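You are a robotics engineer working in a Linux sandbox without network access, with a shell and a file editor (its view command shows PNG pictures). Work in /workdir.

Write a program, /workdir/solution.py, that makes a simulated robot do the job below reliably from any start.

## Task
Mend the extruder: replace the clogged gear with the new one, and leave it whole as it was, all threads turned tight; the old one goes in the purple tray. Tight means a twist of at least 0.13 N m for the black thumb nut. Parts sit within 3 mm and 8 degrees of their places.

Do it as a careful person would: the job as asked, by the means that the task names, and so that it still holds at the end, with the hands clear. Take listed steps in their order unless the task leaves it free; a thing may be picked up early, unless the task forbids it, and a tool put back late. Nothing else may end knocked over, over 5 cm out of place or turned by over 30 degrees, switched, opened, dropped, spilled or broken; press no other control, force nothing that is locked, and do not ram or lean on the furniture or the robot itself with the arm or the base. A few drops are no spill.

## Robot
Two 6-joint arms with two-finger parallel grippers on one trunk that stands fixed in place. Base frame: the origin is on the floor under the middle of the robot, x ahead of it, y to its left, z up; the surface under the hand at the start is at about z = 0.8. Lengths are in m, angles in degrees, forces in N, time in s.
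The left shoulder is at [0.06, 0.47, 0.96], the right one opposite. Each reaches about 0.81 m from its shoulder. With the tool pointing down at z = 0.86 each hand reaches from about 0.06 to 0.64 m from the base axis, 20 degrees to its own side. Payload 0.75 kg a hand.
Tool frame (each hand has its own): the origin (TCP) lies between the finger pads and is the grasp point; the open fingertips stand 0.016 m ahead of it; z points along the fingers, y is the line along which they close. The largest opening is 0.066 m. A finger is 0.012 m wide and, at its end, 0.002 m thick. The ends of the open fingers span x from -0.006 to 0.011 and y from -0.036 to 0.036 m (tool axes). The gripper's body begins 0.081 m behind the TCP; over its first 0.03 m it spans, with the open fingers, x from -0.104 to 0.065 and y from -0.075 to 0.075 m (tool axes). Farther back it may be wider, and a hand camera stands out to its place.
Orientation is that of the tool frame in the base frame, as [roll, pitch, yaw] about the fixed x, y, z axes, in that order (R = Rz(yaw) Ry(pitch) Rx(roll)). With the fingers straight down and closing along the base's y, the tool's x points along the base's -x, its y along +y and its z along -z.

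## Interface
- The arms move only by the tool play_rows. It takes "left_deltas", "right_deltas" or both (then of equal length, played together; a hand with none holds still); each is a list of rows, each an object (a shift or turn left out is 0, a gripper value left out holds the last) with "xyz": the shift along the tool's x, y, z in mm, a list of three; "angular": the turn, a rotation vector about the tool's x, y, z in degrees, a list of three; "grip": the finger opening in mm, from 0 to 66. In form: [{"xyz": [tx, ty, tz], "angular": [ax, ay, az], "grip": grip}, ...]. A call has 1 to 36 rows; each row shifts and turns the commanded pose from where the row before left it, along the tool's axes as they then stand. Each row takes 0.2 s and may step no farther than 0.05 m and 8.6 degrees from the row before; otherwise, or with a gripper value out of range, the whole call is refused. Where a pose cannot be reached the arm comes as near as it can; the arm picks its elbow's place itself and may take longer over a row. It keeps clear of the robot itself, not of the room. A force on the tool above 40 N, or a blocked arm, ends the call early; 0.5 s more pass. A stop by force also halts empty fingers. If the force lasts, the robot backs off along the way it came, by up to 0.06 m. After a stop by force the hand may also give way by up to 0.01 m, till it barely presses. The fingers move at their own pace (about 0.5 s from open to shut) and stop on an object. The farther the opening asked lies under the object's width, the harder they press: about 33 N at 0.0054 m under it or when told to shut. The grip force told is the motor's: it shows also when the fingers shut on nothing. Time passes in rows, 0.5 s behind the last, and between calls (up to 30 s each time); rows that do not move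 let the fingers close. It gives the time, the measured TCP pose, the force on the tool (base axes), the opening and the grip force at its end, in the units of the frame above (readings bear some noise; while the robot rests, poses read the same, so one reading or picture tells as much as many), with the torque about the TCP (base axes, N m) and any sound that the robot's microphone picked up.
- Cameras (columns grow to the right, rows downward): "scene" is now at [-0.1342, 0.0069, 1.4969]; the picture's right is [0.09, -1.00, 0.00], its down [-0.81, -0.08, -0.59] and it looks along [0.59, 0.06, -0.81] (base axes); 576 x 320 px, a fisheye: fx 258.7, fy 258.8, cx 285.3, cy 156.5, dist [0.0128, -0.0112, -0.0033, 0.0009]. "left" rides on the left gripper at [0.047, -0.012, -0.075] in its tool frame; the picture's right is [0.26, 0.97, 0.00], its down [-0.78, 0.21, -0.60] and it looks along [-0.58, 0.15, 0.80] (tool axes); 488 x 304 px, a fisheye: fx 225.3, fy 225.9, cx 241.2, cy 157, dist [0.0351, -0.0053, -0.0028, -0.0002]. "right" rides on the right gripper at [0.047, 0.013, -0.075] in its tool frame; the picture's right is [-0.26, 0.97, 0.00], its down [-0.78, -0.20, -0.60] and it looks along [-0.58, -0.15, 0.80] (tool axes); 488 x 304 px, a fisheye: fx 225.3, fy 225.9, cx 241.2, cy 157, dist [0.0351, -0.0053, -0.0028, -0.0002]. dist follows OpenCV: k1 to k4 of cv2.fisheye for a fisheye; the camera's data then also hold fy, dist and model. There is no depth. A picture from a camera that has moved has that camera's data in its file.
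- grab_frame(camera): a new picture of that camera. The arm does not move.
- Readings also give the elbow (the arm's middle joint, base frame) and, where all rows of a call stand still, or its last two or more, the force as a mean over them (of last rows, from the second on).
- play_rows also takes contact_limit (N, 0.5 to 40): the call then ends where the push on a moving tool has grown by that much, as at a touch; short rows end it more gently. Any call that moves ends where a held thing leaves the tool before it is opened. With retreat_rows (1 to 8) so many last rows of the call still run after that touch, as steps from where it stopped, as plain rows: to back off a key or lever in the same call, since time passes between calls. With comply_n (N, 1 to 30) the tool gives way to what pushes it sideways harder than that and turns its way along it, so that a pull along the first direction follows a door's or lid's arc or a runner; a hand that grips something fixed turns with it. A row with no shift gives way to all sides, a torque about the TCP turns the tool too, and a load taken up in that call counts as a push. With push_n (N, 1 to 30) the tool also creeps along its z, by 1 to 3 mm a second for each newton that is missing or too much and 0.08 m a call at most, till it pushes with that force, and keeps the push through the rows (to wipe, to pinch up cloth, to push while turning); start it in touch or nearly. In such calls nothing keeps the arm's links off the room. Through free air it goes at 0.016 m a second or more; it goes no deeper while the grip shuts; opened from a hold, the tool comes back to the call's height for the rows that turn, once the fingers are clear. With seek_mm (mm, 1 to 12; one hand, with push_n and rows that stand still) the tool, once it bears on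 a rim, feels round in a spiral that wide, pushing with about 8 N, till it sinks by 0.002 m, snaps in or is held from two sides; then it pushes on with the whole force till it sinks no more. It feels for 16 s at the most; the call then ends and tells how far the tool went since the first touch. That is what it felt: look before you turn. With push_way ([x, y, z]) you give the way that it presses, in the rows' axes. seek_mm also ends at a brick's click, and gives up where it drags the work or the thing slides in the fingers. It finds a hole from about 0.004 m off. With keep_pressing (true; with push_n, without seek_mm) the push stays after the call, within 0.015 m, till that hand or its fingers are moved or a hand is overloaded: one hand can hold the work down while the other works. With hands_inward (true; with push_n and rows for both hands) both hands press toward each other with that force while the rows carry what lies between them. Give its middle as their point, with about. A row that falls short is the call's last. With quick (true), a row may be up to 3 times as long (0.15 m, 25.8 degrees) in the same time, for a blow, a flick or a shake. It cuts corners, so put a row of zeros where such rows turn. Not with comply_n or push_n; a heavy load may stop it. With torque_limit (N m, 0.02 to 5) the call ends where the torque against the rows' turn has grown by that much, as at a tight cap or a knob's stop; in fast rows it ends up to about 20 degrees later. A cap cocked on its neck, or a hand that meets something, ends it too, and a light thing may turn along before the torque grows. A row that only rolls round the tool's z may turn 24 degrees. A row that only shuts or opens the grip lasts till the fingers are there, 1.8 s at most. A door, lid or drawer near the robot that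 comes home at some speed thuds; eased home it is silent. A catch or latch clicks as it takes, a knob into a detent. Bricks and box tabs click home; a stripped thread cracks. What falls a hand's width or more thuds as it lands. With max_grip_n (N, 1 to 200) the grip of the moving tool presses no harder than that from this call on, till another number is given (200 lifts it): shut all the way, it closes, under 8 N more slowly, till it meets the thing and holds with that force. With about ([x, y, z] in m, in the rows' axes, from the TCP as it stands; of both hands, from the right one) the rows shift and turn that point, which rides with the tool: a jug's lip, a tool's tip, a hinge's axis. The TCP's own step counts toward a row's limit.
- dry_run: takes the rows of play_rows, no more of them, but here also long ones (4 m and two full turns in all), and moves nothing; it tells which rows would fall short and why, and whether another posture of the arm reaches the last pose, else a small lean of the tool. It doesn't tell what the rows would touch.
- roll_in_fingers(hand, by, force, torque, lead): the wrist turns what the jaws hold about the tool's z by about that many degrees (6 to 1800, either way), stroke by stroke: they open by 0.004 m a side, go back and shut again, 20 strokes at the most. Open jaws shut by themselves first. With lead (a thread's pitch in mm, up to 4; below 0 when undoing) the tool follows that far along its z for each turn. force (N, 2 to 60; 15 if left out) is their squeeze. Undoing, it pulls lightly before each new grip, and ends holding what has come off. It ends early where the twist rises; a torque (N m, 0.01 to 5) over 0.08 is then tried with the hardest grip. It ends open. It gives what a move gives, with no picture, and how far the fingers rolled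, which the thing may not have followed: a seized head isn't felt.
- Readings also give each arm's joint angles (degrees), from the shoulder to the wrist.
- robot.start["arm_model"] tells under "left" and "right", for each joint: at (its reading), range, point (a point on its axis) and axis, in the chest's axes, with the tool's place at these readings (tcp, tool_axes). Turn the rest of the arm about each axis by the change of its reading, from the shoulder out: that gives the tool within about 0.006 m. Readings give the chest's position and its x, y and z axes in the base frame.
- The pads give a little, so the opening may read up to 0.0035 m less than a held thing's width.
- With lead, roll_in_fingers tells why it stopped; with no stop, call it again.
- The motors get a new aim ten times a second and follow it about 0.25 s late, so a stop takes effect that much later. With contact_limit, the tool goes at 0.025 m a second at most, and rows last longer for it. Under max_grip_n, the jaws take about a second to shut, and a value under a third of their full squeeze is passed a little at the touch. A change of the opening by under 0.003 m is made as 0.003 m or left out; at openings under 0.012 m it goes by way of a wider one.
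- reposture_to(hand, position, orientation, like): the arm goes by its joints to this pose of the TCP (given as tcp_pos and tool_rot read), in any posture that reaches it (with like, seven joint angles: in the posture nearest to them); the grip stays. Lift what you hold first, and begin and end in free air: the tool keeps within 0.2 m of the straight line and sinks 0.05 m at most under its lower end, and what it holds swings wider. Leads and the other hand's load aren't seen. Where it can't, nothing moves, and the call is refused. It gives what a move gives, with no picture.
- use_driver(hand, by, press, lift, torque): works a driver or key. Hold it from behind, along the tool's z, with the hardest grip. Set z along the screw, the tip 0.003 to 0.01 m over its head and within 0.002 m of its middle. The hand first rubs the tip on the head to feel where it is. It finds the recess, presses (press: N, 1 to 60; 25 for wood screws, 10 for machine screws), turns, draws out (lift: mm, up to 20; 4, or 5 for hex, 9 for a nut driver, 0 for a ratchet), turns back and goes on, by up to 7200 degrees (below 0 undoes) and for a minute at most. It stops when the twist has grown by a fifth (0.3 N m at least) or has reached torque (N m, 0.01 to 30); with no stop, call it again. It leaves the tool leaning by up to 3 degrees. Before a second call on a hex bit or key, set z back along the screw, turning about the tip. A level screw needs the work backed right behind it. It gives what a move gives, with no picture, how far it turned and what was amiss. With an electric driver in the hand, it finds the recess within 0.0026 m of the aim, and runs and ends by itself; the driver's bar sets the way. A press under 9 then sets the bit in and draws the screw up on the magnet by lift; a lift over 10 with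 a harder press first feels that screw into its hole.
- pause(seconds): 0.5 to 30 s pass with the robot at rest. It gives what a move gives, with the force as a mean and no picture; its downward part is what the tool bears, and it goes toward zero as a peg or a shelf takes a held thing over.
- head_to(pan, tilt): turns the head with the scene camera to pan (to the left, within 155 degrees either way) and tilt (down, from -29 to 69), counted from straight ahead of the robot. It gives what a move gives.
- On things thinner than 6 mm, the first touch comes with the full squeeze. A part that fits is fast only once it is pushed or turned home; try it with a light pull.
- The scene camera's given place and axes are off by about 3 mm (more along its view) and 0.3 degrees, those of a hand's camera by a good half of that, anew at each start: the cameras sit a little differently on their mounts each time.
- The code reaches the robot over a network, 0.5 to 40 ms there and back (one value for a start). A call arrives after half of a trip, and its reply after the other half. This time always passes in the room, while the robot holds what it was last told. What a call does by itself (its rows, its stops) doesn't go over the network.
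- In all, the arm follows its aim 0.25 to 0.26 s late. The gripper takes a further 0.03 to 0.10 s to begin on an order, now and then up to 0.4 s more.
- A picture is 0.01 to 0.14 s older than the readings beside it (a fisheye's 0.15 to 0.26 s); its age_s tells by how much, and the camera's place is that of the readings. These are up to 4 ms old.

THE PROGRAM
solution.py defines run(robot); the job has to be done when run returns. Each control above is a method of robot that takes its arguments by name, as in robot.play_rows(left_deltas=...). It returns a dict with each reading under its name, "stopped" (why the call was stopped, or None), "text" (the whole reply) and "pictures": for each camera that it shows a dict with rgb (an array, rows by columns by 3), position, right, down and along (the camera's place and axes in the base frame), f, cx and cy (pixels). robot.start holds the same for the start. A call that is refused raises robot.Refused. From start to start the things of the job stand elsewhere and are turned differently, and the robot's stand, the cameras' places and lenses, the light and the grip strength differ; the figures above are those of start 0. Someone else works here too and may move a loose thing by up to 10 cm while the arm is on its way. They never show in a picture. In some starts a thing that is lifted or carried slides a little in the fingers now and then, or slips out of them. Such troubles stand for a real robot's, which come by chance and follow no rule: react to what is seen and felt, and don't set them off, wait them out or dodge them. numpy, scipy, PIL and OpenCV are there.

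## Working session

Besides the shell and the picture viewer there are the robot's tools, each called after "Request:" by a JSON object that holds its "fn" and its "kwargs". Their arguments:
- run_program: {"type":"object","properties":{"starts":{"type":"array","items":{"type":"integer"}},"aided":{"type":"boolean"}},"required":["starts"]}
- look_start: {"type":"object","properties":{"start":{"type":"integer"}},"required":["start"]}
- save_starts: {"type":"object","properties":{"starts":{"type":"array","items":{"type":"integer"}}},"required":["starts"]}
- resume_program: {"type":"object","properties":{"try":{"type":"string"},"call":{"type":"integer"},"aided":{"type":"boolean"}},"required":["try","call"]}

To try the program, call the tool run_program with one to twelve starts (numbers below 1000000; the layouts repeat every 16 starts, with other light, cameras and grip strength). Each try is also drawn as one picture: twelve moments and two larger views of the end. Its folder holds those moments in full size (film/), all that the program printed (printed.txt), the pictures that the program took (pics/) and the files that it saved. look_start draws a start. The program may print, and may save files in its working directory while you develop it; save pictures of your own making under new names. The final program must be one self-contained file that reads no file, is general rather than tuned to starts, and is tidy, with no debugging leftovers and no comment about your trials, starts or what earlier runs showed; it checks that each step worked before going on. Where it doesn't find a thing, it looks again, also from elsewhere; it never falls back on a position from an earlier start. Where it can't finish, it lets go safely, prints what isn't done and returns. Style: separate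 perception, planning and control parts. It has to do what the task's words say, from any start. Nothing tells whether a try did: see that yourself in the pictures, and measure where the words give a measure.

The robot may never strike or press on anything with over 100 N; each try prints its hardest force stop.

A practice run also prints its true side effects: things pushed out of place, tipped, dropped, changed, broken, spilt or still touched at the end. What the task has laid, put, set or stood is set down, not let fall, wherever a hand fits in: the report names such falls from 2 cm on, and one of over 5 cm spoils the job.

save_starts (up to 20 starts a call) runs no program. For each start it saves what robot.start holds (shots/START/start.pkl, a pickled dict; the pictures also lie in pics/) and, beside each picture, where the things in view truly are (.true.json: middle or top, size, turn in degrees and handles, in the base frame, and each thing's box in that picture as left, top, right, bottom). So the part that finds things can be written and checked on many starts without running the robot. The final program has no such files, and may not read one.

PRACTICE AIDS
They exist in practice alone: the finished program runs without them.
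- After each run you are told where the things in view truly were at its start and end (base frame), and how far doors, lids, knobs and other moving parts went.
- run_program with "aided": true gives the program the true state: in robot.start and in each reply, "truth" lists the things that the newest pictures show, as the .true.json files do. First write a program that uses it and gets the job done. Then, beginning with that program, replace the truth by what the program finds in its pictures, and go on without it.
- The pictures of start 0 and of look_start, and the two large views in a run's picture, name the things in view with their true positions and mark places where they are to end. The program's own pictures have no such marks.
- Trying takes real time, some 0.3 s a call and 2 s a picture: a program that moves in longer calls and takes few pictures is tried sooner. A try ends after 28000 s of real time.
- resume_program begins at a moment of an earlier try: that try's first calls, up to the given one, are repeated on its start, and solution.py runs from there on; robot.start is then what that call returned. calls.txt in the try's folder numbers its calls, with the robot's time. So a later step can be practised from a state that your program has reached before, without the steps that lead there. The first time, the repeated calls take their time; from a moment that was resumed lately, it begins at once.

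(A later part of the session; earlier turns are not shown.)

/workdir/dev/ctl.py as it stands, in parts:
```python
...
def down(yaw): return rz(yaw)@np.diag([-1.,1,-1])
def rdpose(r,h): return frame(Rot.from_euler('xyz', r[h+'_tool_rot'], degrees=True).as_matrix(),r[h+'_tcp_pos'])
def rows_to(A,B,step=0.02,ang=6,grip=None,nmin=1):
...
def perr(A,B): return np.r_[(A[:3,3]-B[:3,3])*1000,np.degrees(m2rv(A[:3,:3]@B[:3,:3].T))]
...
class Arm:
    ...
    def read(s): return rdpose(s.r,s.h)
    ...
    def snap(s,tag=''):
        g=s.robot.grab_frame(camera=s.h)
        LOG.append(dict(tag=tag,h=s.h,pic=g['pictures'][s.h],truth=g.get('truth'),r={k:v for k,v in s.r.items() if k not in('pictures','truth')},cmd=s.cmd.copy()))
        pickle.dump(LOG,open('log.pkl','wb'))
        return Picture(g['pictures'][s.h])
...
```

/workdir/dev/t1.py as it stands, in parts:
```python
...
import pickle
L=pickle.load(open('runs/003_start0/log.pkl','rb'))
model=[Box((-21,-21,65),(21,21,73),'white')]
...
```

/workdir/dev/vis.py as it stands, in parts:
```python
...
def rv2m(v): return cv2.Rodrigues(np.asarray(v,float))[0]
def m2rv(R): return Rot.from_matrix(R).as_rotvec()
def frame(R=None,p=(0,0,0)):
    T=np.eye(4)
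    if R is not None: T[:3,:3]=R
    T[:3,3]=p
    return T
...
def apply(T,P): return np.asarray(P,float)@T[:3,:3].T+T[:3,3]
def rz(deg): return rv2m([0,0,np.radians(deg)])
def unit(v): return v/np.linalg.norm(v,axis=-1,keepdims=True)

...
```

```bash
cd /workdir; cat > dev/kin.py <<'E'
class Kin:
    def __init__(s,start,h):
        m=start['arm_model'][h];k=[i for i,a in enumerate(m['axis']) if np.any(a)]
        s.k=k;s.q0=np.radians(np.array(m['at'])[k]);s.ax=unit(np.array(m['axis'],float)[k]);s.pt=np.array(m['point'])[k]+start['chest position']
        s.lim=np.radians(np.array(m['range'])[k])
        u,_,vt=np.linalg.svd(np.array(m['tool_axes']))
        s.T0=frame(u@vt,np.array(m['tcp'])+start['chest position'])
        R=Rot.from_euler('xyz',start[h+'_tool_rot'],degrees=True).as_matrix()
        if np.trace(s.T0[:3,:3].T@R)<np.trace(s.T0[:3,:3]@R): s.T0[:3,:3]=s.T0[:3,:3].T.copy()
    def fk(s,q):
        T=np.eye(4);A=[];P=[]
        for a,p,d in zip(s.ax,s.pt,q-s.q0):
            A.append(T[:3,:3]@a);P.append(apply(T,p));R=rv2m(a*d);T=T@frame(R,p-R@p)
        T=T@s.T0;A=np.array(A)
        return T,np.vstack([np.cross(A,T[:3,3]-np.array(P)).T,A.T])
    def ik(s,T,q):
        q=q.copy()
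        for _ in range(30):
            F,J=s.fk(q);e=np.r_[T[:3,3]-F[:3,3],m2rv(T[:3,:3]@F[:3,:3].T)]
            if abs(e).max()<1e-7: break
            d=np.linalg.solve(J.T@J+1e-7*np.eye(6),J.T@e);q+=d/max(1,abs(d).max()/0.3)
        return q
E
cat > dev/t2.py <<'E'
import sys,re; sys.path.insert(0,'dev')
exec(open('dev/vis.py').read());exec(open('dev/ctl.py').read());exec(open('dev/kin.py').read())
np.set_printoptions(suppress=True,linewidth=200,precision=2)
st=pickle.load(open('shots/0/start.pkl','rb'))
K=Kin(st,'left')
print(np.array(st['arm_model']['left']['tool_axes']),rdpose(st,'left'))
for e in pickle.load(open('runs/003_start0/log.pkl','rb'))[:0]: pass
q=K.q0
for l in open('runs/003_start0/printed.txt'):
    if l.startswith('cmd'):
        a=[np.array([float(x) for x in s.replace(',',' ').split()]) for s in re.findall(r'\[([^\]]*)\]',l)[:5]]
        print('fkerr',(K.fk(np.radians(a[4][K.k]))[0][:3,3]-a[0])*1000-a[1])
for l in open('runs/004_start0/printed.txt'):
    if ' l t ' in l and 'rot' not in l:
        a=[np.array([float(x) for x in s.replace(',',' ').split()]) for s in re.findall(r'\[([^\]]*)\]',l)[:2]]
        C=frame(down(0),(a[0]-a[1][:3])/1000);Rd=frame(rv2m(np.radians(a[1][3:]))@down(0),a[0]/1000)
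        qc=K.ik(C,q);qr=K.ik(Rd,q)
        print(l[:7],np.degrees(qr)[:3],np.degrees(qc-qr))
E
python3 dev/t2.py | sed 's/  */ /g'
```

```text
[[-1. 0. 0.01]
 [ 0. 1. 0.02]
 [-0.01 0.02 -1. ]] [[-1. 0. -0.02 0.29]
 [ 0. 1. 0.02 0.2 ]
 [ 0.02 0.02 -1. 1.11]
 [ 0. 0. 0. 1. ]]
fkerr [-0.01 -0.3 0.06]
fkerr [-0.12 -0.25 0.3 ]
fkerr [-0.03 -0.16 -0.13]
fkerr [-0.04 0.05 -0.04]
fkerr [-0.18 0.05 -0.25]
fkerr [-0.18 -0.15 -0.15]
fkerr [-0.38 0.15 0.15]
fkerr [-0.31 -0.54 0.55]
fkerr [-0.25 -0.56 0.55]
fkerr [ 0.32 -0.17 0.55]
fkerr [-0.14 -0.21 0.26]
fkerr [ 0.44 -0.21 0.51]
fkerr [-0.04 -0.57 -0.11]
fkerr [-0.07 -0.21 -0.06]
fkerr [-0.02 0.06 -0.24]
fkerr [-0.06 -0.2 -0.27]
 l t 5. [43.8 31.57 55.54] [-0.34 -0.43 0.68 0.02 -1.1 -0.34]
 l t 6. [43.59 32.3 68.49] [-0.13 0.36 0.53 -0.08 -0.4 -0.01]
pause l [43.58 32.27 68.78] [-0.12 0.38 0.24 -0.08 -0.13 -0.11]
pause l [43.57 32.4 68.7 ] [-0.12 0.26 0.31 -0.08 -0.22 -0.1 ]
ax0 1 l [43.6 32.65 68.67] [-0.26 0.24 -0.06 -0.07 -0.11 -0.24]
ax0 1 l [43.52 32.84 68.74] [-0.3 0.29 -0.55 -0.07 0.04 -0.28]
ax0 1 l [43.44 33.1 68.3 ] [-0.33 0.28 -0.52 -0.14 -0.05 -0.2 ]
ax0 1 l [43.3 33.3 67.68] [-0.3 0.31 -0.32 -0.07 -0.2 -0.19]
ax0 1 l [43.2 33.53 67.43] [-0.32 0.33 -0.49 -0.07 -0.05 -0.21]
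ax0 1 l [42.98 33.94 66.78] [-0.22 0.16 -0.27 -0.13 -0.19 -0.09]
ax0 -1 [42.97 33.97 66.71] [-0.09 -0.11 0.23 -0.13 -0.41 0.03]
ax0 -1 [42.99 33.93 66.78] [ 0.01 -0.31 0.58 -0.06 -0.48 0.12]
ax0 -1 [42.96 33.94 66.77] [ 0.15 -0.57 1.01 -0.14 -0.58 0.27]
ax0 -1 [42.96 33.93 67.13] [ 0.26 -0.8 1.07 -0.06 -0.49 0.37]
ax0 -1 [42.96 33.84 67.83] [ 0.39 -0.95 0.78 -0.12 -0.4 0.41]
ax0 -1 [43.14 33.87 68.09] [ 0.32 -1.22 0.93 -0.12 -0.42 0.34]
ax1 1 l [43.16 33.83 68.6 ] [ 0.17 -1.39 0.8 -0.04 -0.33 0.28]
ax1 1 l [43.15 33.54 69. ] [ 0.06 -1.32 0.77 -0.12 -0.3 0.19]
ax1 1 l [43.13 33.29 69.49] [-0.05 -1.3 0.67 -0.12 -0.22 0.08]
ax1 1 l [43.12 32.98 70.06] [-0.16 -1.21 0.47 -0.12 -0.12 -0.04]
ax1 1 l [43.12 32.85 70.23] [-0.28 -1.29 0.67 -0.12 -0.23 -0.16]
ax1 1 l [42.94 32.85 70.38] [-0.23 -1.51 0.89 -0.11 -0.37 -0.11]
ax1 -1 [42.89 32.59 70.72] [-0.05 -1.03 0.18 -0.11 -0.14 0.07]
ax1 -1 [42.9 32.58 70.7 ] [ 0.06 -0.8 -0.17 -0.1 -0.16 0.19]
ax1 -1 [42.9 32.66 70.41] [ 0.19 -0.67 -0.25 -0.1 -0.22 0.31]
ax1 -1 [42.93 32.61 70.06] [ 0.28 -0.4 -0.28 -0.11 -0.18 0.4 ]
ax1 -1 [43.06 32.65 69.51] [ 0.28 -0.22 -0.11 -0.12 -0.24 0.3 ]
ax1 -1 [43.2 32.63 69.43] [ 0.26 0.02 -0.41 -0.13 -0.04 0.28]
ax2 1 l [43.2 32.65 69.07] [ 0.26 -0.06 -0.23 -0.13 -0.14 0.28]
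ax2 1 l [43.21 32.64 69.06] [ 0.25 -0.12 -0.4 -0.13 -0.05 0.27]
ax2 1 l [43.2 32.71 68.57] [ 0.25 -0.25 -0.1 -0.12 -0.36 0.28]
ax2 1 l [43.2 32.71 68.56] [ 0.25 -0.31 -0.27 -0.12 -0.13 0.28]
ax2 1 l [43.21 32.7 68.54] [ 0.25 -0.36 -0.43 -0.12 -0.06 0.27]
ax2 1 l [43.24 32.64 68.6 ] [ 0.21 -0.37 -0.68 -0.11 0.05 0.24]
ax2 -1 [43.25 32.61 68.5 ] [ 0.21 -0.27 -0.39 -0.12 -0.19 0.23]
ax2 -1 [43.26 32.63 68.43] [ 0.2 -0.24 -0.14 -0.12 -0.33 0.22]
ax2 -1 [43.24 32.66 68.37] [ 0.22 -0.2 0.11 -0.13 -0.48 0.24]
ax2 -1 [43.27 32.7 68.32] [ 0.19 -0.17 0.33 -0.13 -0.45 0.21]
ax2 -1 [43.27 32.63 68.47] [ 0.19 -0.05 0.37 -0.07 -0.26 0.2 ]
ax2 -1 [43.25 32.62 68.52] [ 0.21 0.04 0.5 -0.15 -0.26 0.24]
slow l [43.28 32.67 67.97] [ 0.18 -0.43 -0.18 -0.12 -0.1 0.2 ]
slow l [43.3 32.87 69.44] [ 0.16 0.27 0.71 -0.16 -0.42 0.19]
slow l [43.26 32.94 69.22] [ 0.19 -0.29 -0.21 -0.2 -0.15 0.23]
fast l [43.27 32.54 63.96] [ 0.19 -1.2 -0.43 -0.09 -0.07 0.2 ]
pause l [43.28 32.55 63.73] [ 0.18 -1.21 -0.19 -0.09 -0.16 0.19]
fast l [43.33 32.4 68.62] [ 0.13 0.26 0.4 -0.15 -0.37 0.16]
pause l [43.32 32.39 68.81] [ 0.14 0.26 0.21 -0.15 -0.19 0.27]
```

```bash
cd /workdir; cat > dev/arm.py <<'E'
np.set_printoptions(suppress=True,linewidth=200,precision=2)
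class JArm(Arm):
    def __init__(s,robot,h):
        Arm.__init__(s,robot,h);s.K=Kin(robot.start,h)
        s.edge=np.radians([[-.28,-1.25,-.35,-.15,-.4,-.35],[.28,.28,.6,.15,0,.35]])
        s.qc=s.K.ik(s.cmd,s.K.q0);s.learn=True
    @property
    def q(s):
        q=np.radians(np.array(s.r[s.h+'_joint angles'])[s.K.k]);T,J=s.K.fk(q);M=s.read
        W=np.r_[[1/0.07e-3]*3,[1/np.radians(0.04)]*3];w=1/np.radians(0.04)
        e=np.r_[M[:3,3]-T[:3,3],m2rv(M[:3,:3]@T[:3,:3].T)]
        return q+np.linalg.lstsq(np.vstack([W[:,None]*J,w*np.eye(6)]),np.r_[W*e,np.zeros(6)],rcond=None)[0]
    def playq(s,Q,still=2,grip=None,**kw):
        rows=[]
        for q in Q:
            T=s.K.fk(q)[0];rows+=rows_to(s.cmd,T,0.045,8,grip);s.cmd=T
        s.qc=np.array(Q[-1]);rows+=[{}]*still
        for i in range(0,len(rows),36):
            s.r=s.robot.play_rows(**{s.h+'_deltas':rows[i:i+36]},**kw)
    def move(s,T,tag='',step=0.02,ang=6,grip=None,tol=0.03,learn=True,**kw):
        A=s.read;q0=s.q;rv=m2rv(T[:3,:3]@A[:3,:3].T);dp=T[:3,3]-A[:3,3]
        n=int(max(1,np.ceil(np.linalg.norm(dp)/step),np.ceil(np.degrees(np.linalg.norm(rv))/ang)))
        Q=[];q=q0;off=s.qc-q0;last=q0.copy();sg=np.zeros(6)
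        for i in range(1,n+1):
            q=s.K.ik(frame(rv2m(rv*i/n)@A[:3,:3],A[:3,3]+dp*i/n),q)
            m=abs(q-last)>np.radians(tol)
            sg=np.where(m,np.sign(q-last),sg);last=np.where(m,q,last)
            off=np.where(sg>0,s.edge[1],np.where(sg<0,s.edge[0],s.edge.mean(0)))
            Q.append(q+off)
        s.playq(Q,grip=grip,**kw)
        q1=s.q;e=s.qc-q1
        if learn:
            for j in range(6):
                if sg[j]:
                    k=int(sg[j]>0)
                    if (q1[j]-q0[j])*sg[j]>np.radians(0.1) or (e[j]-s.edge[k,j])*sg[j]>0: s.edge[k,j]+=0.7*(e[j]-s.edge[k,j])
        if tag is not None: print(tag,s.h[0],'miss',perr(s.read,T).round(1),'dq',np.degrees(q-q0).round(2),'qerr',np.degrees(q1-q).round(2),'e',np.degrees(e),s.r['stopped'] or '')
        MOVES.append(dict(h=s.h,q0=q0,q1=q1,qt=q,qc=s.qc,sg=sg,F=s.r[s.h+'_contact_force'],Tq=s.r[s.h+'_ft_torque'],tag=tag,qr=s.r[s.h+'_joint angles']))
MOVES=[]
E
cat > dev/e3.py <<'E'
def run(robot):
    r=robot.start
    T={t['name']:t for t in r['truth']}
    c=np.array(T['extruder cover']['centre']); W=frame(rz(T['extruder cover']['yaw']),(c[0],c[1],0.8))
    L=JArm(robot,'left');R=JArm(robot,'right')
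    print(robot.dry_run(left_deltas=[{'xyz':[0,0,5]}])['text'])
    L.move(frame(down(0),(c[0]-.05,c[1]+0.1,1.0)))
    for yaw in (90,0,-90):
        R.move(frame(down(yaw),(0.35,-0.1,1.0)))
        L.move(frame(down(-80)@rv2m([0,-0.8,0]),(0.35,0.1,1.03)));L.snap('hand')
    L.move(frame(down(0),(c[0]-.05,c[1]+0.1,1.0)))
    R.move(frame(down(0),(0.33,-0.3,1.05)))
    L.move(frame(down(0),(c[0],c[1],0.92)))
    rng=np.random.default_rng(0)
    for k in range(12):
        G=frame(down(0),np.array([c[0],c[1],0.92])+rng.normal(size=3)*(0.001,0.003,0.006)[k%3])
        for it in range(3): L.move(G,f'{k}.{it}')
        L.snap('fine')
    for k in range(30):
        G=frame(down(rng.uniform(-60,60)),rng.uniform([0.25,-0.1,0.92],[0.45,0.3,0.96]))
        L.move(G,None)
        for it in range(2):
            G=frame(None,rng.normal(size=3)*0.006)@G;L.move(G,None)
    pickle.dump(MOVES,open('moves.pkl','wb'))
E
cat dev/vis.py dev/ctl.py dev/kin.py dev/arm.py dev/e3.py > solution.py
```

```text
(no output)
```

Request:
{"fn": "run_program", "kwargs": {"starts": [1,5], "aided": true}}

```text
start 1: the program ran to its end; ended at 374 s after 253 calls; force stops 1, the hardest at 40 N; side effects: none; picture: runs/005_start1/film.png
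truly, at the start (base frame, m): extruder motor middle [0.365, 0.079, 0.839], turned -131.0 degrees; new gear middle [0.417, -0.056, 0.81], turned -73.0 degrees; extruder cover middle [0.372, 0.073, 0.869], turned -131.0 degrees; black thumb nut middle [0.37, 0.095, 0.88], turned -131.0 degrees; black thumb nut middle [0.373, 0.051, 0.88], turned -131.0 degrees; worn tray top [0.311, -0.054, 0.804], turned 77.0 degrees; purple tray middle [0.311, -0.054, 0.811], turned 77.0 degrees; grey printed cover middle [0.525, 0.11, 0.815], turned -90.0 degrees; purple misprint middle [0.56, 0.25, 0.818], turned -90.0 degrees; green misprint middle [0.58, 0.195, 0.817], turned -90.0 degrees; hex key middle [0.62, 0.09, 0.802], turned -85.0 degrees; sanding block middle [0.54, -0.05, 0.815], turned -75.0 degrees; scrap mill crank middle [0.68, 0.413, 0.935], turned to 0.0 degrees (shut 0.0, open 360.0); blue printed mount middle [0.71, 0.17, 0.81], turned -90.0 degrees; orange printed mount middle [0.69, 0.08, 0.81], turned -90.0 degrees; scrap mill drawer middle [0.669, 0.44, 0.841], slid to 0.0 (shut 0.0, open 0.085)
truly, at the end (base frame, m): extruder motor middle [0.359, 0.163, 0.823], turned -82.0 degrees; new gear middle [0.417, -0.056, 0.81], turned -73.0 degrees; extruder cover middle [0.363, 0.194, 0.825], turned -82.0 degrees; black thumb nut middle [0.346, 0.203, 0.81], turned -82.0 degrees; black thumb nut middle [0.377, 0.205, 0.841], turned -81.0 degrees; worn tray top [0.311, -0.054, 0.804], turned 77.0 degrees; kitchen scale tare button middle [0.564, -0.285, 0.819], slid to -0.0 (shut 0.0, open 0.002); purple tray middle [0.311, -0.054, 0.811], turned 77.0 degrees; blue pla filament spool middle [0.605, -0.49, 0.831], turned -70.0 degrees; sanding block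 middle [0.54, -0.05, 0.815], turned -75.0 degrees; kitchen scale middle [0.65, -0.23, 0.809], turned -90.0 degrees
truly, parts that move: scrap mill crank turns from 0 (shut) to 360 (open) degrees: 0 at the start, 0 to 0 on the way, 0 at the end; scrap mill drawer slides from 0 (shut) to 85 (open) mm: 0 at the start, 0 to 0 on the way, 0 at the end; brass insert of the orange mount slides from 0 (shut) to 10 (open) mm: 0 at the start, 0 to 0 on the way, 0 at the end; brass insert of the blue mount slides from 0 (shut) to 10 (open) mm: 0 at the start, 0 to 0 on the way, 0 at the end; kitchen scale tare button slides from 0 (shut) to 2 (open) mm: -0 at the start, -0 to -0 on the way, -0 at the end
  0.2  0.3  0.1] dq [-0.09  1.12 -2.11 -0.17  1.19 -0.06] qerr [-0.14  0.25 -0.3   0.13  0.49 -0.05] e [-0.38 -0.18  0.37  0.12 -0.55 -0.48] 
7.1 l miss [-0.8 -0.1 -0.5 -0.1 -0.1  0.1] dq [ 0.14 -0.25  0.3  -0.13 -0.49  0.05] qerr [ 0.09 -0.13  0.31 -0.02 -0.28  0.18] e [ 0.16 -1.44  0.73  0.18 -0.36 -0.09] 
7.2 l miss [-0.1  0.4 -0.9 -0.  -0.   0.1] dq [-0.09  0.13 -0.31  0.02  0.28 -0.18] qerr [-0.01 -0.02  0.21 -0.02 -0.17  0.08] e [-0.41 -0.08  0.08  0.29 -0.23 -0.57] 
8.0 l miss [ 0.9 -0.2  2.3 -0.1 -0.1  0.1] dq [-0.28  0.01  0.89  0.02 -0.91 -0.37] qerr [-0.05 -0.03 -0.39 -0.04  0.31  0.06] e [-0.37 -0.76  1.22  0.31 -0.75 -0.61] 
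8.1 l miss [ 0.1  0.6 -2.7 -0.1 -0.1 -0. ] dq [ 0.05  0.03  0.39  0.04 -0.31 -0.06] qerr [-0.04 -0.06  0.63 -0.03 -0.7  -0.04] e [ 0.22 -0.73  0.47  0.4   0.04 -0.56] 
8.2 l miss [-0.1  0.3  0.8  0.1  0.1 -0. ] dq [ 0.04  0.06 -0.63  0.03  0.7   0.04] qerr [-0.01  0.02 -0.18 -0.01  0.31 -0.03] e [ 0.22 -0.1   0.31  0.4  -0.6  -0.01] 
9.0 l miss [ 2.  -0.5  0.4  0.   0.1 -0.1] dq [ 0.65 -0.91  0.8   0.01 -0.05  0.66] qerr [-0.16  0.39 -0.75  0.05  0.42 -0.22] e [ 0.38 -1.88  1.41  0.23 -0.59  0.2 ] 
9.1 l miss [-0.5  0.8  0.1 -0.1 -0.2 -0.1] dq [ 0.16 -0.39  0.75 -0.05 -0.42  0.22] qerr [ 0.02 -0.36  0.59 -0.07 -0.46 -0.07] e [ 0.31 -1.4   0.59  0.25 -0.01  0.21] 
9.2 l miss [-0.3 -0.6 -1.  -0.3  0.  -0. ] dq [-0.02  0.36 -0.59  0.07  0.46  0.07] qerr [ 0.01 -0.08  0.33  0.16 -0.5   0.  ] e [-0.05 -0.01 -0.07  0.24  0.    0.19] 
10.0 l miss [-0.2  0.1 -0.3 -0.1  0.1  0. ] dq [ 0.19 -0.14  0.18 -0.16  0.21  0.2 ] qerr [-0.05 -0.05  0.14  0.15 -0.11 -0.08] e [ 0.37 -1.47  0.63  0.07 -0.04  0.27] 
10.1 l miss [-1.  -0.2 -0.4  0.1 -0.1  0. ] dq [ 0.05  0.05 -0.14 -0.15  0.11  0.08] qerr [ 0.15 -0.05  0.17 -0.13 -0.09  0.15] e [ 0.2   0.02 -0.14  0.25  0.01  0.09] 
10.2 l miss [-0.9 -0.3 -0.4 -0.  -0.1 -0. ] dq [-0.15  0.05 -0.17  0.13  0.09 -0.15] qerr [ 0.14 -0.04  0.14 -0.11 -0.1   0.14] e [-0.53  0.04 -0.23  0.39  0.09 -0.73] 
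11.0 l miss [ 0.2  0.4 -0.3  0.  -0.1  0.1] dq [-0.83  0.43 -1.33  0.11  0.9  -0.84] qerr [-0.   -0.05  0.14 -0.1  -0.11  0.12] e [-0.48  0.07 -0.33  0.46  0.17 -0.81] 
11.1 l miss [-0.4 -0.3 -0.2 -0.2  0.1 -0.1] dq [ 0.    0.05 -0.14  0.1   0.11 -0.12] qerr [-0.02 -0.03  0.08  0.19 -0.1  -0.17] e [-0.1   0.09 -0.37  0.24  0.23 -0.6 ] 
11.2 l miss [ 0.4  1.   0.5  0.2 -0.1  0.1] dq [ 0.02  0.03 -0.08 -0.19  0.1   0.17] qerr [-0.02 -0.05  0.   -0.22  0.16  0.12] e [-0.1  -0.65 -0.35  0.43  0.04  0.02]

start 5: the program ran to its end; ended at 358 s after 243 calls; force stops 87, the hardest at 40 N; side effects: none; picture: runs/005_start5/film.png
truly, at the start (base frame, m): extruder motor middle [0.428, -0.025, 0.839], turned -88.0 degrees; new gear middle [0.281, 0.102, 0.81], turned -8.0 degrees; extruder cover middle [0.437, -0.025, 0.869], turned -88.0 degrees; black thumb nut middle [0.421, -0.01, 0.88], turned -88.0 degrees; black thumb nut middle [0.453, -0.04, 0.88], turned -88.0 degrees; worn tray top [0.37, -0.15, 0.804], turned -87.0 degrees; purple tray middle [0.37, -0.15, 0.811], turned -87.0 degrees; kitchen scale tare button middle [0.564, -0.235, 0.819], slid to -0.0 (shut 0.0, open 0.002); grey printed cover middle [0.525, 0.16, 0.815], turned -90.0 degrees; sanding block middle [0.54, 0.0, 0.815], turned -75.0 degrees; kitchen scale middle [0.65, -0.18, 0.809], turned -90.0 degrees; green misprint middle [0.58, 0.245, 0.817], turned -90.0 degrees; purple misprint middle [0.56, 0.3, 0.818], turned -90.0 degrees; hex key middle [0.62, 0.14, 0.802], turned -85.0 degrees
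truly, at the end (base frame, m): extruder motor middle [0.428, -0.025, 0.839], turned -88.0 degrees; new gear middle [0.281, 0.102, 0.81], turned -8.0 degrees; extruder cover middle [0.437, -0.025, 0.869], turned -88.0 degrees; black thumb nut middle [0.421, -0.01, 0.88], turned -88.0 degrees; black thumb nut middle [0.453, -0.04, 0.88], turned -88.0 degrees; worn tray top [0.37, -0.15, 0.804], turned -87.0 degrees; purple tray middle [0.37, -0.15, 0.811], turned -87.0 degrees; kitchen scale tare button middle [0.564, -0.235, 0.819], slid to -0.0 (shut 0.0, open 0.002); blue pla filament spool middle [0.605, -0.44, 0.831], turned -70.0 degrees; grey printed cover middle [0.525, 0.16, 0.815], turned -90.0 degrees; kitchen scale middle [0.65, -0.18, 0.809], turned -90.0 degrees; sanding block middle [0.54, 0.0, 0.815], turned -75.0 degrees
truly, parts that move: kitchen scale tare button slides from 0 (shut) to 2 (open) mm: -0 at the start, -0 to -0 on the way, -0 at the end; brass insert of the orange mount slides from 0 (shut) to 10 (open) mm: 0 at the start, 0 to 0 on the way, 0 at the end; brass insert of the blue mount slides from 0 (shut) to 10 (open) mm: 0 at the start, 0 to 0 on the way, 0 at the end; scrap mill crank turns from 0 (shut) to 360 (open) degrees: 0 at the start, 0 to 0 on the way, 0 at the end; scrap mill drawer slides from 0 (shut) to 85 (open) mm: 0 at the start, 0 to 0 on the way, 0 at the end; press ram slides from 0 (shut) to 64 (open) mm: -0 at the start, -0 to -0 on the way, -0 at the end; kitchen timer dial turns from 0 (shut) to 355 (open) degrees: 0 at the start, 0 to 0 on the way, 0 at the end; press heater switch turns from 0 (shut) to 50 (open) degrees: -0 at the start, -0 to -0 on the way, -0 at the end
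the commanded pose is now the measured one
9.2 l miss [-63.4  85.8 -18.2  18.1  13.2  -0.3] dq [ -0.02  -2.33  -0.     0.55 -20.06   0.46] qerr [ 0.03  2.34 -0.01 -0.54 20.05 -0.46] e [ -1.83 -14.7   -4.13   2.65 -89.69   1.28] stopped in row 1 (left hand): the force on the tool passed its limit at 40 N (the readings are from after the stop); the commanded pose is now the measured one
10.0 l miss [-61.3  86.  -17.5  18.1  13.2  -0.3] dq [  0.13  -2.3   -0.     0.55 -20.08   0.63] qerr [-0.14  2.3   0.01 -0.55 20.09 -0.63] e [   0.4   -16.29   -4.15    3.03 -103.76    1.77] stopped in row 1 (left hand): the force on the tool passed its limit at 40 N (the readings are from after the stop); the commanded pose is now the measured one
10.1 l miss [-61.3  86.  -17.5  18.1  13.2  -0.3] dq [  0.14  -2.3   -0.     0.55 -20.09   0.63] qerr [-0.14  2.3   0.   -0.55 20.09 -0.63] e [   0.49  -17.9    -4.14    3.41 -117.83    2.22] stopped in row 1 (left hand): the force on the tool passed its limit at 40 N (the readings are from after the stop); the commanded pose is now the measured one
10.2 l miss [-61.3  86.  -17.5  18.1  13.2  -0.3] dq [  0.14  -2.3   -0.     0.55 -20.09   0.63] qerr [-0.14  2.3   0.   -0.55 20.09 -0.63] e [   0.59  -19.51   -4.14    3.8  -131.9     2.66] stopped in row 1 (left hand): the force on the tool passed its limit at 40 N (the readings are from after the stop); the commanded pose is now the measured one
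11.0 l miss [-67.5  84.1 -20.1  18.1  13.2  -0.3] dq [ -0.43  -2.47  -0.     0.55 -19.91   0.06] qerr [ 0.43  2.47  0.   -0.55 19.91 -0.06] e [  -4.29  -21.3    -4.14    4.18 -145.78    2.53] stopped in row 1 (left hand): the force on the tool passed its limit at 40 N (the readings are from after the stop); the commanded pose is now the measured one
11.1 l miss [-67.5  84.1 -20.1  18.1  13.2  -0.3] dq [ -0.43  -2.47  -0.     0.55 -19.91   0.06] qerr [ 0.43  2.47  0.   -0.55 19.91 -0.06] e [  -4.59  -23.03   -4.14    4.56 -159.72    2.57] stopped in row 1 (left hand): the force on the tool passed its limit at 40 N (the readings are from after the stop); the commanded pose is now the measured one
11.2 l miss [-67.5  84.1 -20.1  18.1  13.2  -0.3] dq [ -0.43  -2.47  -0.     0.55 -19.91   0.06] qerr [ 0.43  2.47  0.   -0.55 19.91 -0.06] e [  -4.89  -24.76   -4.14    4.94 -173.66    2.62] stopped in row 1 (left hand): the force on the tool passed its limit at 40 N (the readings are from after the stop); the commanded pose is now the measured one
```

```bash
cd /workdir; ls runs; head -32 runs/005_start1/printed.txt | sed 's/  */ /g' 
```

```text
002_start1
003_start0
004_start0
005_start1
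005_start5
every row is in reach
 l miss [-2.7 -0.7 -1.5 -0. -0.1 0. ] dq [ 8.06 0.23 5.11 0.04 -6.54 8.23] qerr [ 0.38 -0.24 0.61 -0.04 -0.44 0.39] e [-0.1 0.52 -0.01 0.19 0.04 -0.04] 
 r miss [ 0.1 -0.1 0.2 0.4 -0.1 -0.2] dq [ -9.76 -3.96 23.38 -0.14 -20.65 -99.3 ] qerr [-0.11 -0.34 0.49 0.21 -0.58 0.05] e [-0.17 0.62 0.11 -0.06 0.18 -0.4 ] 
 l miss [ 0.9 -0.5 -0.7 -0. -0.2 0. ] dq [ -8.16 -6.78 14.38 42.26 -37.74 -112.46] qerr [ 0.03 0.15 -0.02 0.03 -0.28 -0.17] e [-0.31 0.3 -0.33 0.15 0.28 -0.18] 
 r miss [-1.2 1.4 -1. -0. 0.3 0. ] dq [ 0.1 0.36 -0.52 -0.15 0.59 89.94] qerr [ 0.11 0.18 -0.09 0.25 0.04 0.12] e [ 0.17 0.33 -0.26 -0.1 -0.04 0.23] 
 l miss [-0.1 1.1 2.5 0.1 -0.6 -0.3] dq [-0.03 -0.15 0.02 -0.03 0.28 0.17] qerr [-0. -0.37 -0.08 -0.55 0.13 -0.03] e [-0.14 -0.88 -0.01 0.4 0.06 0.11] 
 r miss [-1.7 -0.9 4.2 0.2 0. 0.1] dq [-0.12 -0.21 0.13 -0.25 -0.13 89.87] qerr [ 0.04 -0.55 0.05 0.13 0.34 -0.06] e [-0.24 -0.7 0.21 -0.28 -0.33 0.33] 
 l miss [-0.2 0.1 -0.9 -0.1 0.1 0. ] dq [ 0. 0.37 0.08 0.55 -0.13 0.03] qerr [-0. 0.01 0.19 0.23 -0.16 -0.17] e [-0.14 0.44 -0.02 -0.07 0.07 0.26] 
 l miss [ 0.5 0.6 -0.4 0.3 -0.1 -0.3] dq [ 7.79 7.01 -15.18 -42.45 38.34 112.23] qerr [ 0.04 0.12 -0.08 -0.31 0.15 -0.21] e [-0.34 0.32 -0.27 0.31 -0.05 0.42] 
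 r miss [-0.2 -0.7 4.5 0.8 -0.2 -0.1] dq [ -19.73 -29.67 30.42 -0.15 -0.52 -109.63] qerr [-0.44 -0.55 -0.27 0.57 0.21 -0.37] e [ 0.21 -0.32 0.5 -0.81 -0.24 -0.01] 
 l miss [ 1. 1.2 -1.4 0.4 -0.1 0.4] dq [ 3.22 24.47 -22.13 0.31 -2.53 3.46] qerr [-0.06 0.21 -0.08 -0.28 0.15 0.37] e [ 0.08 0.15 -0.21 0.5 -0.15 -0.01] 
0.0 l miss [-0. 0.4 -0.7 0.1 0.2 0.4] dq [ 0.06 -0.2 -0.06 0.28 -0.01 -0.37] qerr [-0.06 0.18 -0.16 0.09 0.26 0.28] e [ 0.12 -1.17 -0.08 0.33 -0.25 -0.51] 
0.1 l miss [ 0.3 0.6 -0.4 0.2 0.1 -0. ] dq [ 0.06 -0.18 0.16 -0.09 -0.26 -0.28] qerr [-0.05 0.16 -0.19 -0.04 0.3 -0.05] e [ 0.15 -1.28 0.23 0.28 -0.28 -0.38] 
0.2 l miss [ 1.2 -0.8 0.8 -0.3 -0.2 -0. ] dq [ 0.05 -0.16 0.19 0.04 -0.3 0.05] qerr [-0.05 0.04 -0.22 -0.01 -0.12 -0.05] e [ 0.18 -1.27 0.39 0.36 -0.07 0.16] 
1.0 l miss [ 0.7 1.5 -0.9 0.1 0.1 -0. ] dq [ 0.13 0.22 -0.31 0.01 0.39 0.14] qerr [-0.16 0.02 0.14 -0.02 0.03 -0.15] e [ 0.33 0.19 -0.26 0.33 -0.03 0.29] 
1.1 l miss [ 0.9 0.4 0.8 0. 0.1 -0. ] dq [ 0.16 -0.02 -0.14 0.02 -0.03 0.15] qerr [-0.13 0.03 -0.22 0.07 0.22 -0.15] e [ 0.41 -0.56 -0. 0.24 -0.28 0.39] 
1.2 l miss [-1. 0.1 1.2 0.2 0.1 -0. ] dq [ 0.13 -0.03 0.22 -0.07 -0.22 0.15] qerr [ 0.13 -0.03 -0.19 -0.11 0.45 0.15] e [ 0.24 -1.23 0.52 0.37 -0.55 0.2 ] 
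2.0 l miss [ 1.8 -1.5 1.1 -0.1 -0.2 0.1] dq [-1.31 0.05 1.18 0.11 -1.46 -1.33] qerr [-0.01 0.28 -0.71 -0.1 0.22 0.07] e [-0.32 -0.08 1.17 0.46 -0.64 -0.46] 
2.1 l miss [ 1.3 -0.9 0.2 -0.1 -0.1 -0. ] dq [ 0.01 -0.28 0.71 0.1 -0.22 -0.07] qerr [-0.03 0.25 -0.48 -0.04 0.13 0. ] e [ 0.01 -1.51 1.43 0.46 -0.71 -0.45] 
2.2 l miss [ 0.3 -0.4 -1. 0.1 -0. -0. ] dq [ 0.03 -0.25 0.48 0.04 -0.13 -0. ] qerr [ 0.03 0.22 -0.19 -0.06 0.06 0.04] e [ 0.25 -1.65 1.48 0.51 -0.72 -0.14] 
3.0 l miss [-3.5 -0.5 -0. 0.2 0.2 -0.3] dq [ 1.23 -0.58 -0.02 0.06 0.51 1.22] qerr [ 0.33 -0.12 0.21 0.04 0.25 0.05] e [-0.05 -1.47 0.47 0.45 -0.27 0.19] 
3.1 l miss [ 0.6 -1.7 0.9 -0.5 -0.4 -0.1] dq [-0.33 0.12 -0.21 -0.04 -0.25 -0.05] qerr [ 0.05 -0.1 0. 0.03 -0.47 -0.04] e [-0.37 0.1 -0.07 0.31 -0.23 -0.41] 
3.2 l miss [-1.1 0.7 -1.3 0.3 0.3 -0. ] dq [-0.05 0.1 -0. -0.03 0.47 0.04] qerr [ 0.03 0.14 0.01 0.06 0.32 -0. ] e [-0.38 -0.07 0.67 0.25 -0.52 0.21] 
4.0 l miss [-0.8 3.1 -3.4 0.5 0.3 0.4] dq [ 0.49 -0.71 1.69 -0.06 -1.46 0.52] qerr [-0.12 -0.02 0.7 -0.05 -0.1 0.28] e [ 0.17 -1.48 0.72 0.32 -0.28 -0.07] 
4.1 l miss [ 1.7 -0.7 1.5 -0.3 -0.2 -0. ] dq [ 0.12 0.02 -0.7 0.05 0.1 -0.28] qerr [-0.09 0.01 -0.32 -0.01 -0.03 -0.06] e [ 0.22 -0.77 0.25 0.48 -0.38 -0.38] 
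4.2 l miss [ 1.3 -0.4 1.1 -0.2 -0.2 -0. ] dq [ 0.09 -0.01 0.32 0.01 0.03 0.06] qerr [-0.07 -0.01 -0.21 -0.04 -0.03 -0.05] e [ 0.27 -0.75 1.15 0.43 -0.36 0.06] 
5.0 l miss [ 0.8 -0.8 0.1 -0.1 -0.1 -0. ] dq [ 0.02 0.69 -1.33 0.04 0.89 -0. ] qerr [-0.01 0.18 -0.33 -0.02 0.05 0.01] e [-0.06 -0.21 0.48 0.5 -0.43 -0.18] 
5.1 l miss [-0.1 0.7 -0.8 0.2 0.2 -0. ] dq [ 0.01 -0.18 0.33 0.02 -0.05 -0.01] qerr [-0.03 0.16 -0.12 -0.01 0.28 -0.01] e [-0.03 -1.65 1.2 0.41 -0.58 -0.17] 
5.2 l miss [-1. 0.1 -0.6 0.2 0.2 -0. ] dq [ 0.03 -0.16 0.12 0.01 -0.28 0.01] qerr [ 0.06 0.12 -0.09 0.06 0.28 0.03] e [ 0.18 -1.72 1.26 0.34 -0.77 -0.21] 
6.0 l miss [-1.9 -0.4 0. 0.1 -0.1 0. ] dq [-0.79 -0.3 0.05 -0.06 -0.06 -0.76] qerr [ 0.23 -0.16 0.27 -0.08 -0.08 0.25] e [-0.61 -1.53 0.97 0.39 -0.61 -0.65] 
6.1 l miss [-0.4 -0.1 0.3 -0.3 -0. 0. ] dq [-0.23 0.16 -0.27 0.08 0.08 -0.25] qerr [-0.02 -0.17 0.23 0.17 -0.24 -0.05] e [-0.52 0.02 0.15 0.32 -0.17 -0.52] 
6.2 l miss [-0.3 -0.2 0.2 -0.3 -0. 0. ] dq [ 0.02 0.17 -0.23 -0.17 0.24 0.05] qerr [-0.02 -0.15 0.21 0.17 -0.26 -0.06] e [-0.12 0.11 0.01 0.19 0.02 0.1 ] 
```

```bash
cd /workdir; grep -n stopped runs/005_start5/printed.txt | head -2 | sed 's/  */ /g'; python3 -c "
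import cv2,numpy as np,pickle
np.set_printoptions(suppress=True,linewidth=200,precision=1)
L=pickle.load(open('runs/005_start1/log.pkl','rb'))
g=lambda im:(255*(im/255.)**0.55).astype(np.uint8)
ims=[g(e['pic']['rgb'][::-1,::-1,::-1]) for e in L[:3]]
cv2.imwrite('dev/a.png',np.hstack(ims))
M=pickle.load(open('runs/005_start1/moves.pkl','rb'))
for i,m in enumerate(M):
    if abs(m['q1']-m['qt']).max()>0.02: print(i,np.degrees(m['qt']),np.degrees(m['q1']-m['qt']),m['F']); 
" | head -5
```

```text
30:6.0 l miss [-36.4 36.7 -27.4 4.8 3.7 -0.1] dq [-0.62 -0.08 0. -0.08 -2.37 -0.61] qerr [0.62 1.57 0.66 0.14 3.81 0.61] e [-0.96 -0.54 -3.75 -0.45 -2.98 -0.83] stopped in row 1 (left hand): the arm was blocked; the commanded pose is now the measured one
32:6.2 l miss [-40.5 45.3 -33.1 7.4 5.3 -0.1] dq [-0.57 -0.57 0. 0.16 -3.13 -0.44] qerr [ 0.56 2.11 0.94 -0.22 6.06 0.39] e [-1.73 -2.22 -4.03 0.06 -9.71 -1.34] stopped in row 2 (left hand): the arm was blocked; the commanded pose is now the measured one
49 [ 59.6  62.4   9.5   0.  108.2  26.8] [-3.5 -3.6  5.2 -0.8 -1.5  1.8] [-1.4, 3.0, 0.5]
50 [ 59.7  60.   14.6   0.  105.3  27. ] [-1.2  1.1 -0.5 -0.4  0.6  0.6] [-0.3, 2.5, 0.3]
51 [ 59.8  60.3  14.2   0.  105.6  27. ] [-0.4 -1.8  0.4 -0.3 -0.5 -0.1] [2.0, -2.5, -0.8]
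52 [ 53.8  63.8  10.5   0.  105.7  47.8] [-3.9 -6.5 14.4  0.3 -6.   1. ] [0.6, 0.1, 1.2]
53 [ 54.4  65.6   5.2   0.  109.2  48.4] [-0.  -9.5 16.1  0.  -4.6  0. ] [0.0, 0.0, -2.1]
```

View /workdir/dev/a.png

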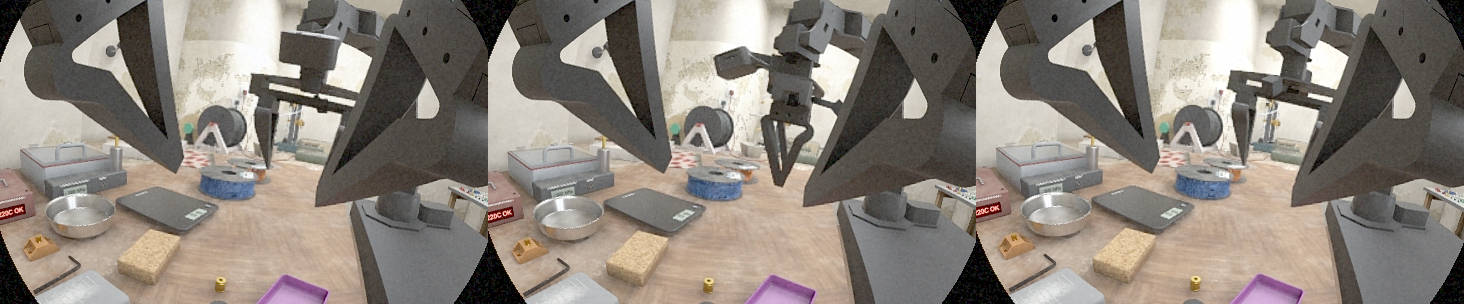

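```bash
cd /workdir; cat > dev/plot.py <<'E'
import numpy as np,cv2
def plot(series,w=520,h=380,title='',xr=None,yr=None,line=False):
    im=np.full((h,w,3),255,np.uint8);cols=[(200,0,0),(0,0,220),(0,150,0),(0,140,255),(160,0,160),(0,0,0),(150,150,0)]
    X=np.concatenate([np.asarray(s[0],float) for s in series]);Y=np.concatenate([np.asarray(s[1],float) for s in series])
    xr=xr or (X.min(),X.max()+1e-9);yr=yr or (Y.min(),Y.max()+1e-9)
    f=lambda x,y:(int(45+(x-xr[0])/(xr[1]-xr[0])*(w-55)),int(h-22-(y-yr[0])/(yr[1]-yr[0])*(h-42)))
    def ticks(a,b):
        st=10**np.floor(np.log10((b-a)/3));st*=1 if (b-a)/st<9 else 2 if (b-a)/st<18 else 5
        return np.arange(np.ceil(a/st),np.floor(b/st)+1)*st
    for x in ticks(*xr): cv2.line(im,f(x,yr[0]),f(x,yr[1]),(220,220,220));cv2.putText(im,'%g'%round(x,6),(f(x,0)[0]-10,h-6),0,.4,(0,0,0))
    for y in ticks(*yr): cv2.line(im,f(xr[0],y),f(xr[1],y),(220,220,220));cv2.putText(im,'%g'%round(y,6),(2,f(0,y)[1]+4),0,.4,(0,0,0))
    for s,c in zip(series,cols*9):
        P=[f(x,y) for x,y in zip(s[0],s[1])]
        for p in P: cv2.circle(im,p,2,c,-1)
        if line: cv2.polylines(im,[np.array(P,np.int32)],False,c)
    cv2.putText(im,title,(50,14),0,.5,(0,0,0));return im
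def grid(ims,n):
    ims=list(ims)
    while len(ims)%n: ims.append(np.zeros_like(ims[0]))
    return np.vstack([np.hstack(ims[i:i+n]) for i in range(0,len(ims),n)])
E
python3 -c "
import sys;sys.path.insert(0,'dev')
from plot import *
import pickle
M=pickle.load(open('runs/005_start1/moves.pkl','rb'))
M=[m for m in M[:49] if m['h']=='left']
d=np.degrees([m['q1']-m['q0'] for m in M]);e=np.degrees([m['qc']-m['q1'] for m in M])
cv2.imwrite('dev/a.png',grid([plot([(np.clip(d[:,j],-3,3),e[:,j])],title='J%d: moved vs cmd-read'%(j+1)) for j in range(6)],3))
for m in M[8:22]: print(m['qr'],np.degrees(m['q1']).round(2))
"
```

```text
[51.8, 32.5, 0.0, 69.0, 0.0, 78.2, 51.7] [5.177e+01 3.250e+01 6.904e+01 3.000e-02 7.819e+01 5.171e+01]
[51.8, 32.7, 0.0, 68.8, 0.0, 78.6, 51.7] [5.175e+01 3.274e+01 6.886e+01 1.000e-02 7.861e+01 5.170e+01]
[51.8, 32.7, 0.0, 68.5, 0.1, 78.8, 51.7] [51.77 32.75 68.51  0.1  78.8  51.7 ]
[52.1, 32.7, 0.0, 68.5, -0.1, 79.0, 52.0] [ 5.203e+01  3.269e+01  6.853e+01 -7.000e-02  7.903e+01  5.200e+01]
[50.7, 33.0, 0.0, 69.0, -0.1, 77.8, 50.7] [ 5.071e+01  3.303e+01  6.900e+01 -7.000e-02  7.779e+01  5.074e+01]
[50.7, 33.0, 0.0, 69.2, 0.0, 77.7, 50.7] [50.69 33.   69.24 -0.   77.7  50.67]
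[50.8, 33.0, 0.0, 69.5, 0.0, 77.6, 50.7] [ 5.075e+01  3.297e+01  6.952e+01 -2.000e-02  7.762e+01  5.070e+01]
[52.3, 32.3, 0.0, 69.7, 0.1, 78.4, 52.0] [52.31 32.27 69.71  0.08 78.39 51.97]
[52.0, 32.3, 0.0, 69.5, 0.1, 77.7, 51.9] [5.203e+01 3.229e+01 6.950e+01 7.000e-02 7.766e+01 5.188e+01]
[52.0, 32.5, 0.0, 69.5, 0.1, 78.5, 51.9] [52.   32.53 69.51  0.1  78.46 51.92]
[52.4, 31.8, 0.0, 71.9, 0.0, 76.9, 52.7] [ 5.238e+01  3.180e+01  7.190e+01 -1.000e-02  7.690e+01  5.271e+01]
[52.4, 31.8, 0.0, 70.9, 0.0, 77.0, 52.4] [5.240e+01 3.183e+01 7.089e+01 2.000e-02 7.696e+01 5.237e+01]
[52.4, 31.8, 0.0, 71.0, 0.0, 77.0, 52.4] [52.42 31.82 70.99 -0.   76.96 52.39]
[52.4, 32.7, 0.0, 69.3, 0.0, 77.9, 52.4] [5.244e+01 3.269e+01 6.933e+01 1.000e-02 7.790e+01 5.239e+01]
```

View /workdir/dev/a.png

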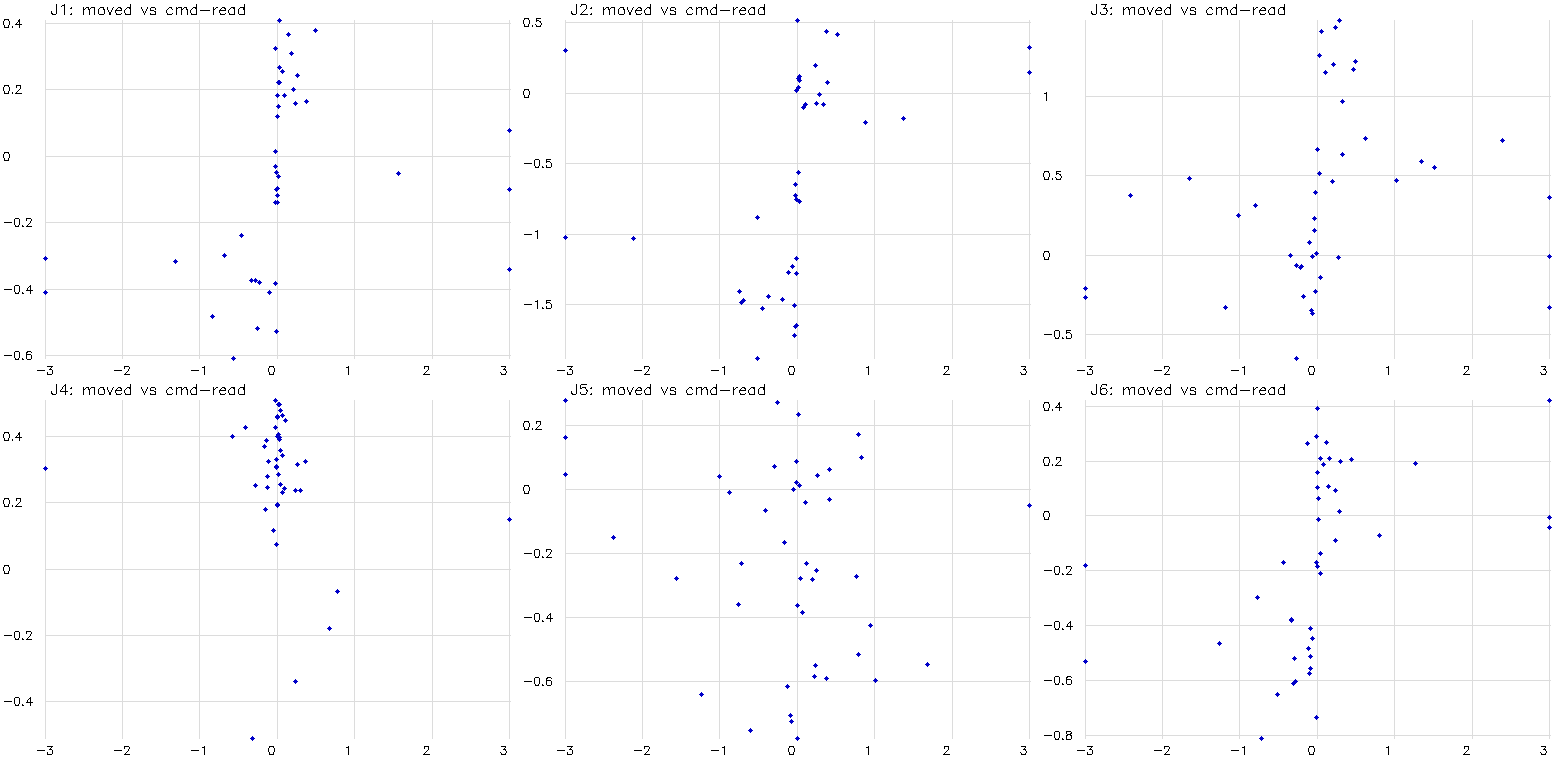

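```bash
cd /workdir; cat > dev/t3.py <<'E'
import sys,re; sys.path.insert(0,'dev')
from plot import *
exec(open('dev/vis.py').read());exec(open('dev/ctl.py').read());exec(open('dev/kin.py').read())
np.set_printoptions(suppress=True,linewidth=200,precision=2)
K=Kin(pickle.load(open('shots/1/start.pkl','rb')),'left')
M=pickle.load(open('runs/005_start1/moves.pkl','rb'))
M=[m for m in M[9:46] if m['h']=='left']
d=np.degrees([m['q1']-m['q0'] for m in M]);e=np.degrees([m['qc']-m['q1'] for m in M])
tau=np.array([K.fk(m['q1'])[1].T@np.r_[m['F'],m['Tq']] for m in M])
A=np.c_[e,np.ones(len(e))];C=np.linalg.lstsq(A,tau,rcond=None)[0]
print(C.T);print((tau-A@C).std(0),tau.std(0))
cv2.imwrite('dev/a.png',grid([plot([(e[:,j],tau[:,j])],h=300,title='J%d: e vs tau'%(j+1)) for j in range(6)]+[plot([(np.clip(d[:,j],-3,3),tau[:,j])],h=300,title='J%d: moved vs tau'%(j+1)) for j in range(6)],3))
E
python3 dev/t3.py
```

```text
[[ 0.06  0.28  0.34 -0.39  0.35 -0.12  0.27]
 [ 0.2  -0.14 -0.81  0.35 -0.48  0.01  0.21]
 [ 0.2   0.96 -1.53  0.4  -1.92  0.03  0.72]
 [ 0.    0.09  0.14 -0.17  0.17 -0.11  0.09]
 [ 0.06  0.88 -0.86  0.1  -1.36  0.02  0.52]
 [-0.    0.01 -0.   -0.04 -0.02 -0.13 -0.01]]
[0.21 0.26 0.37 0.08 0.21 0.03] [0.26 0.39 1.12 0.11 0.82 0.06]
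```

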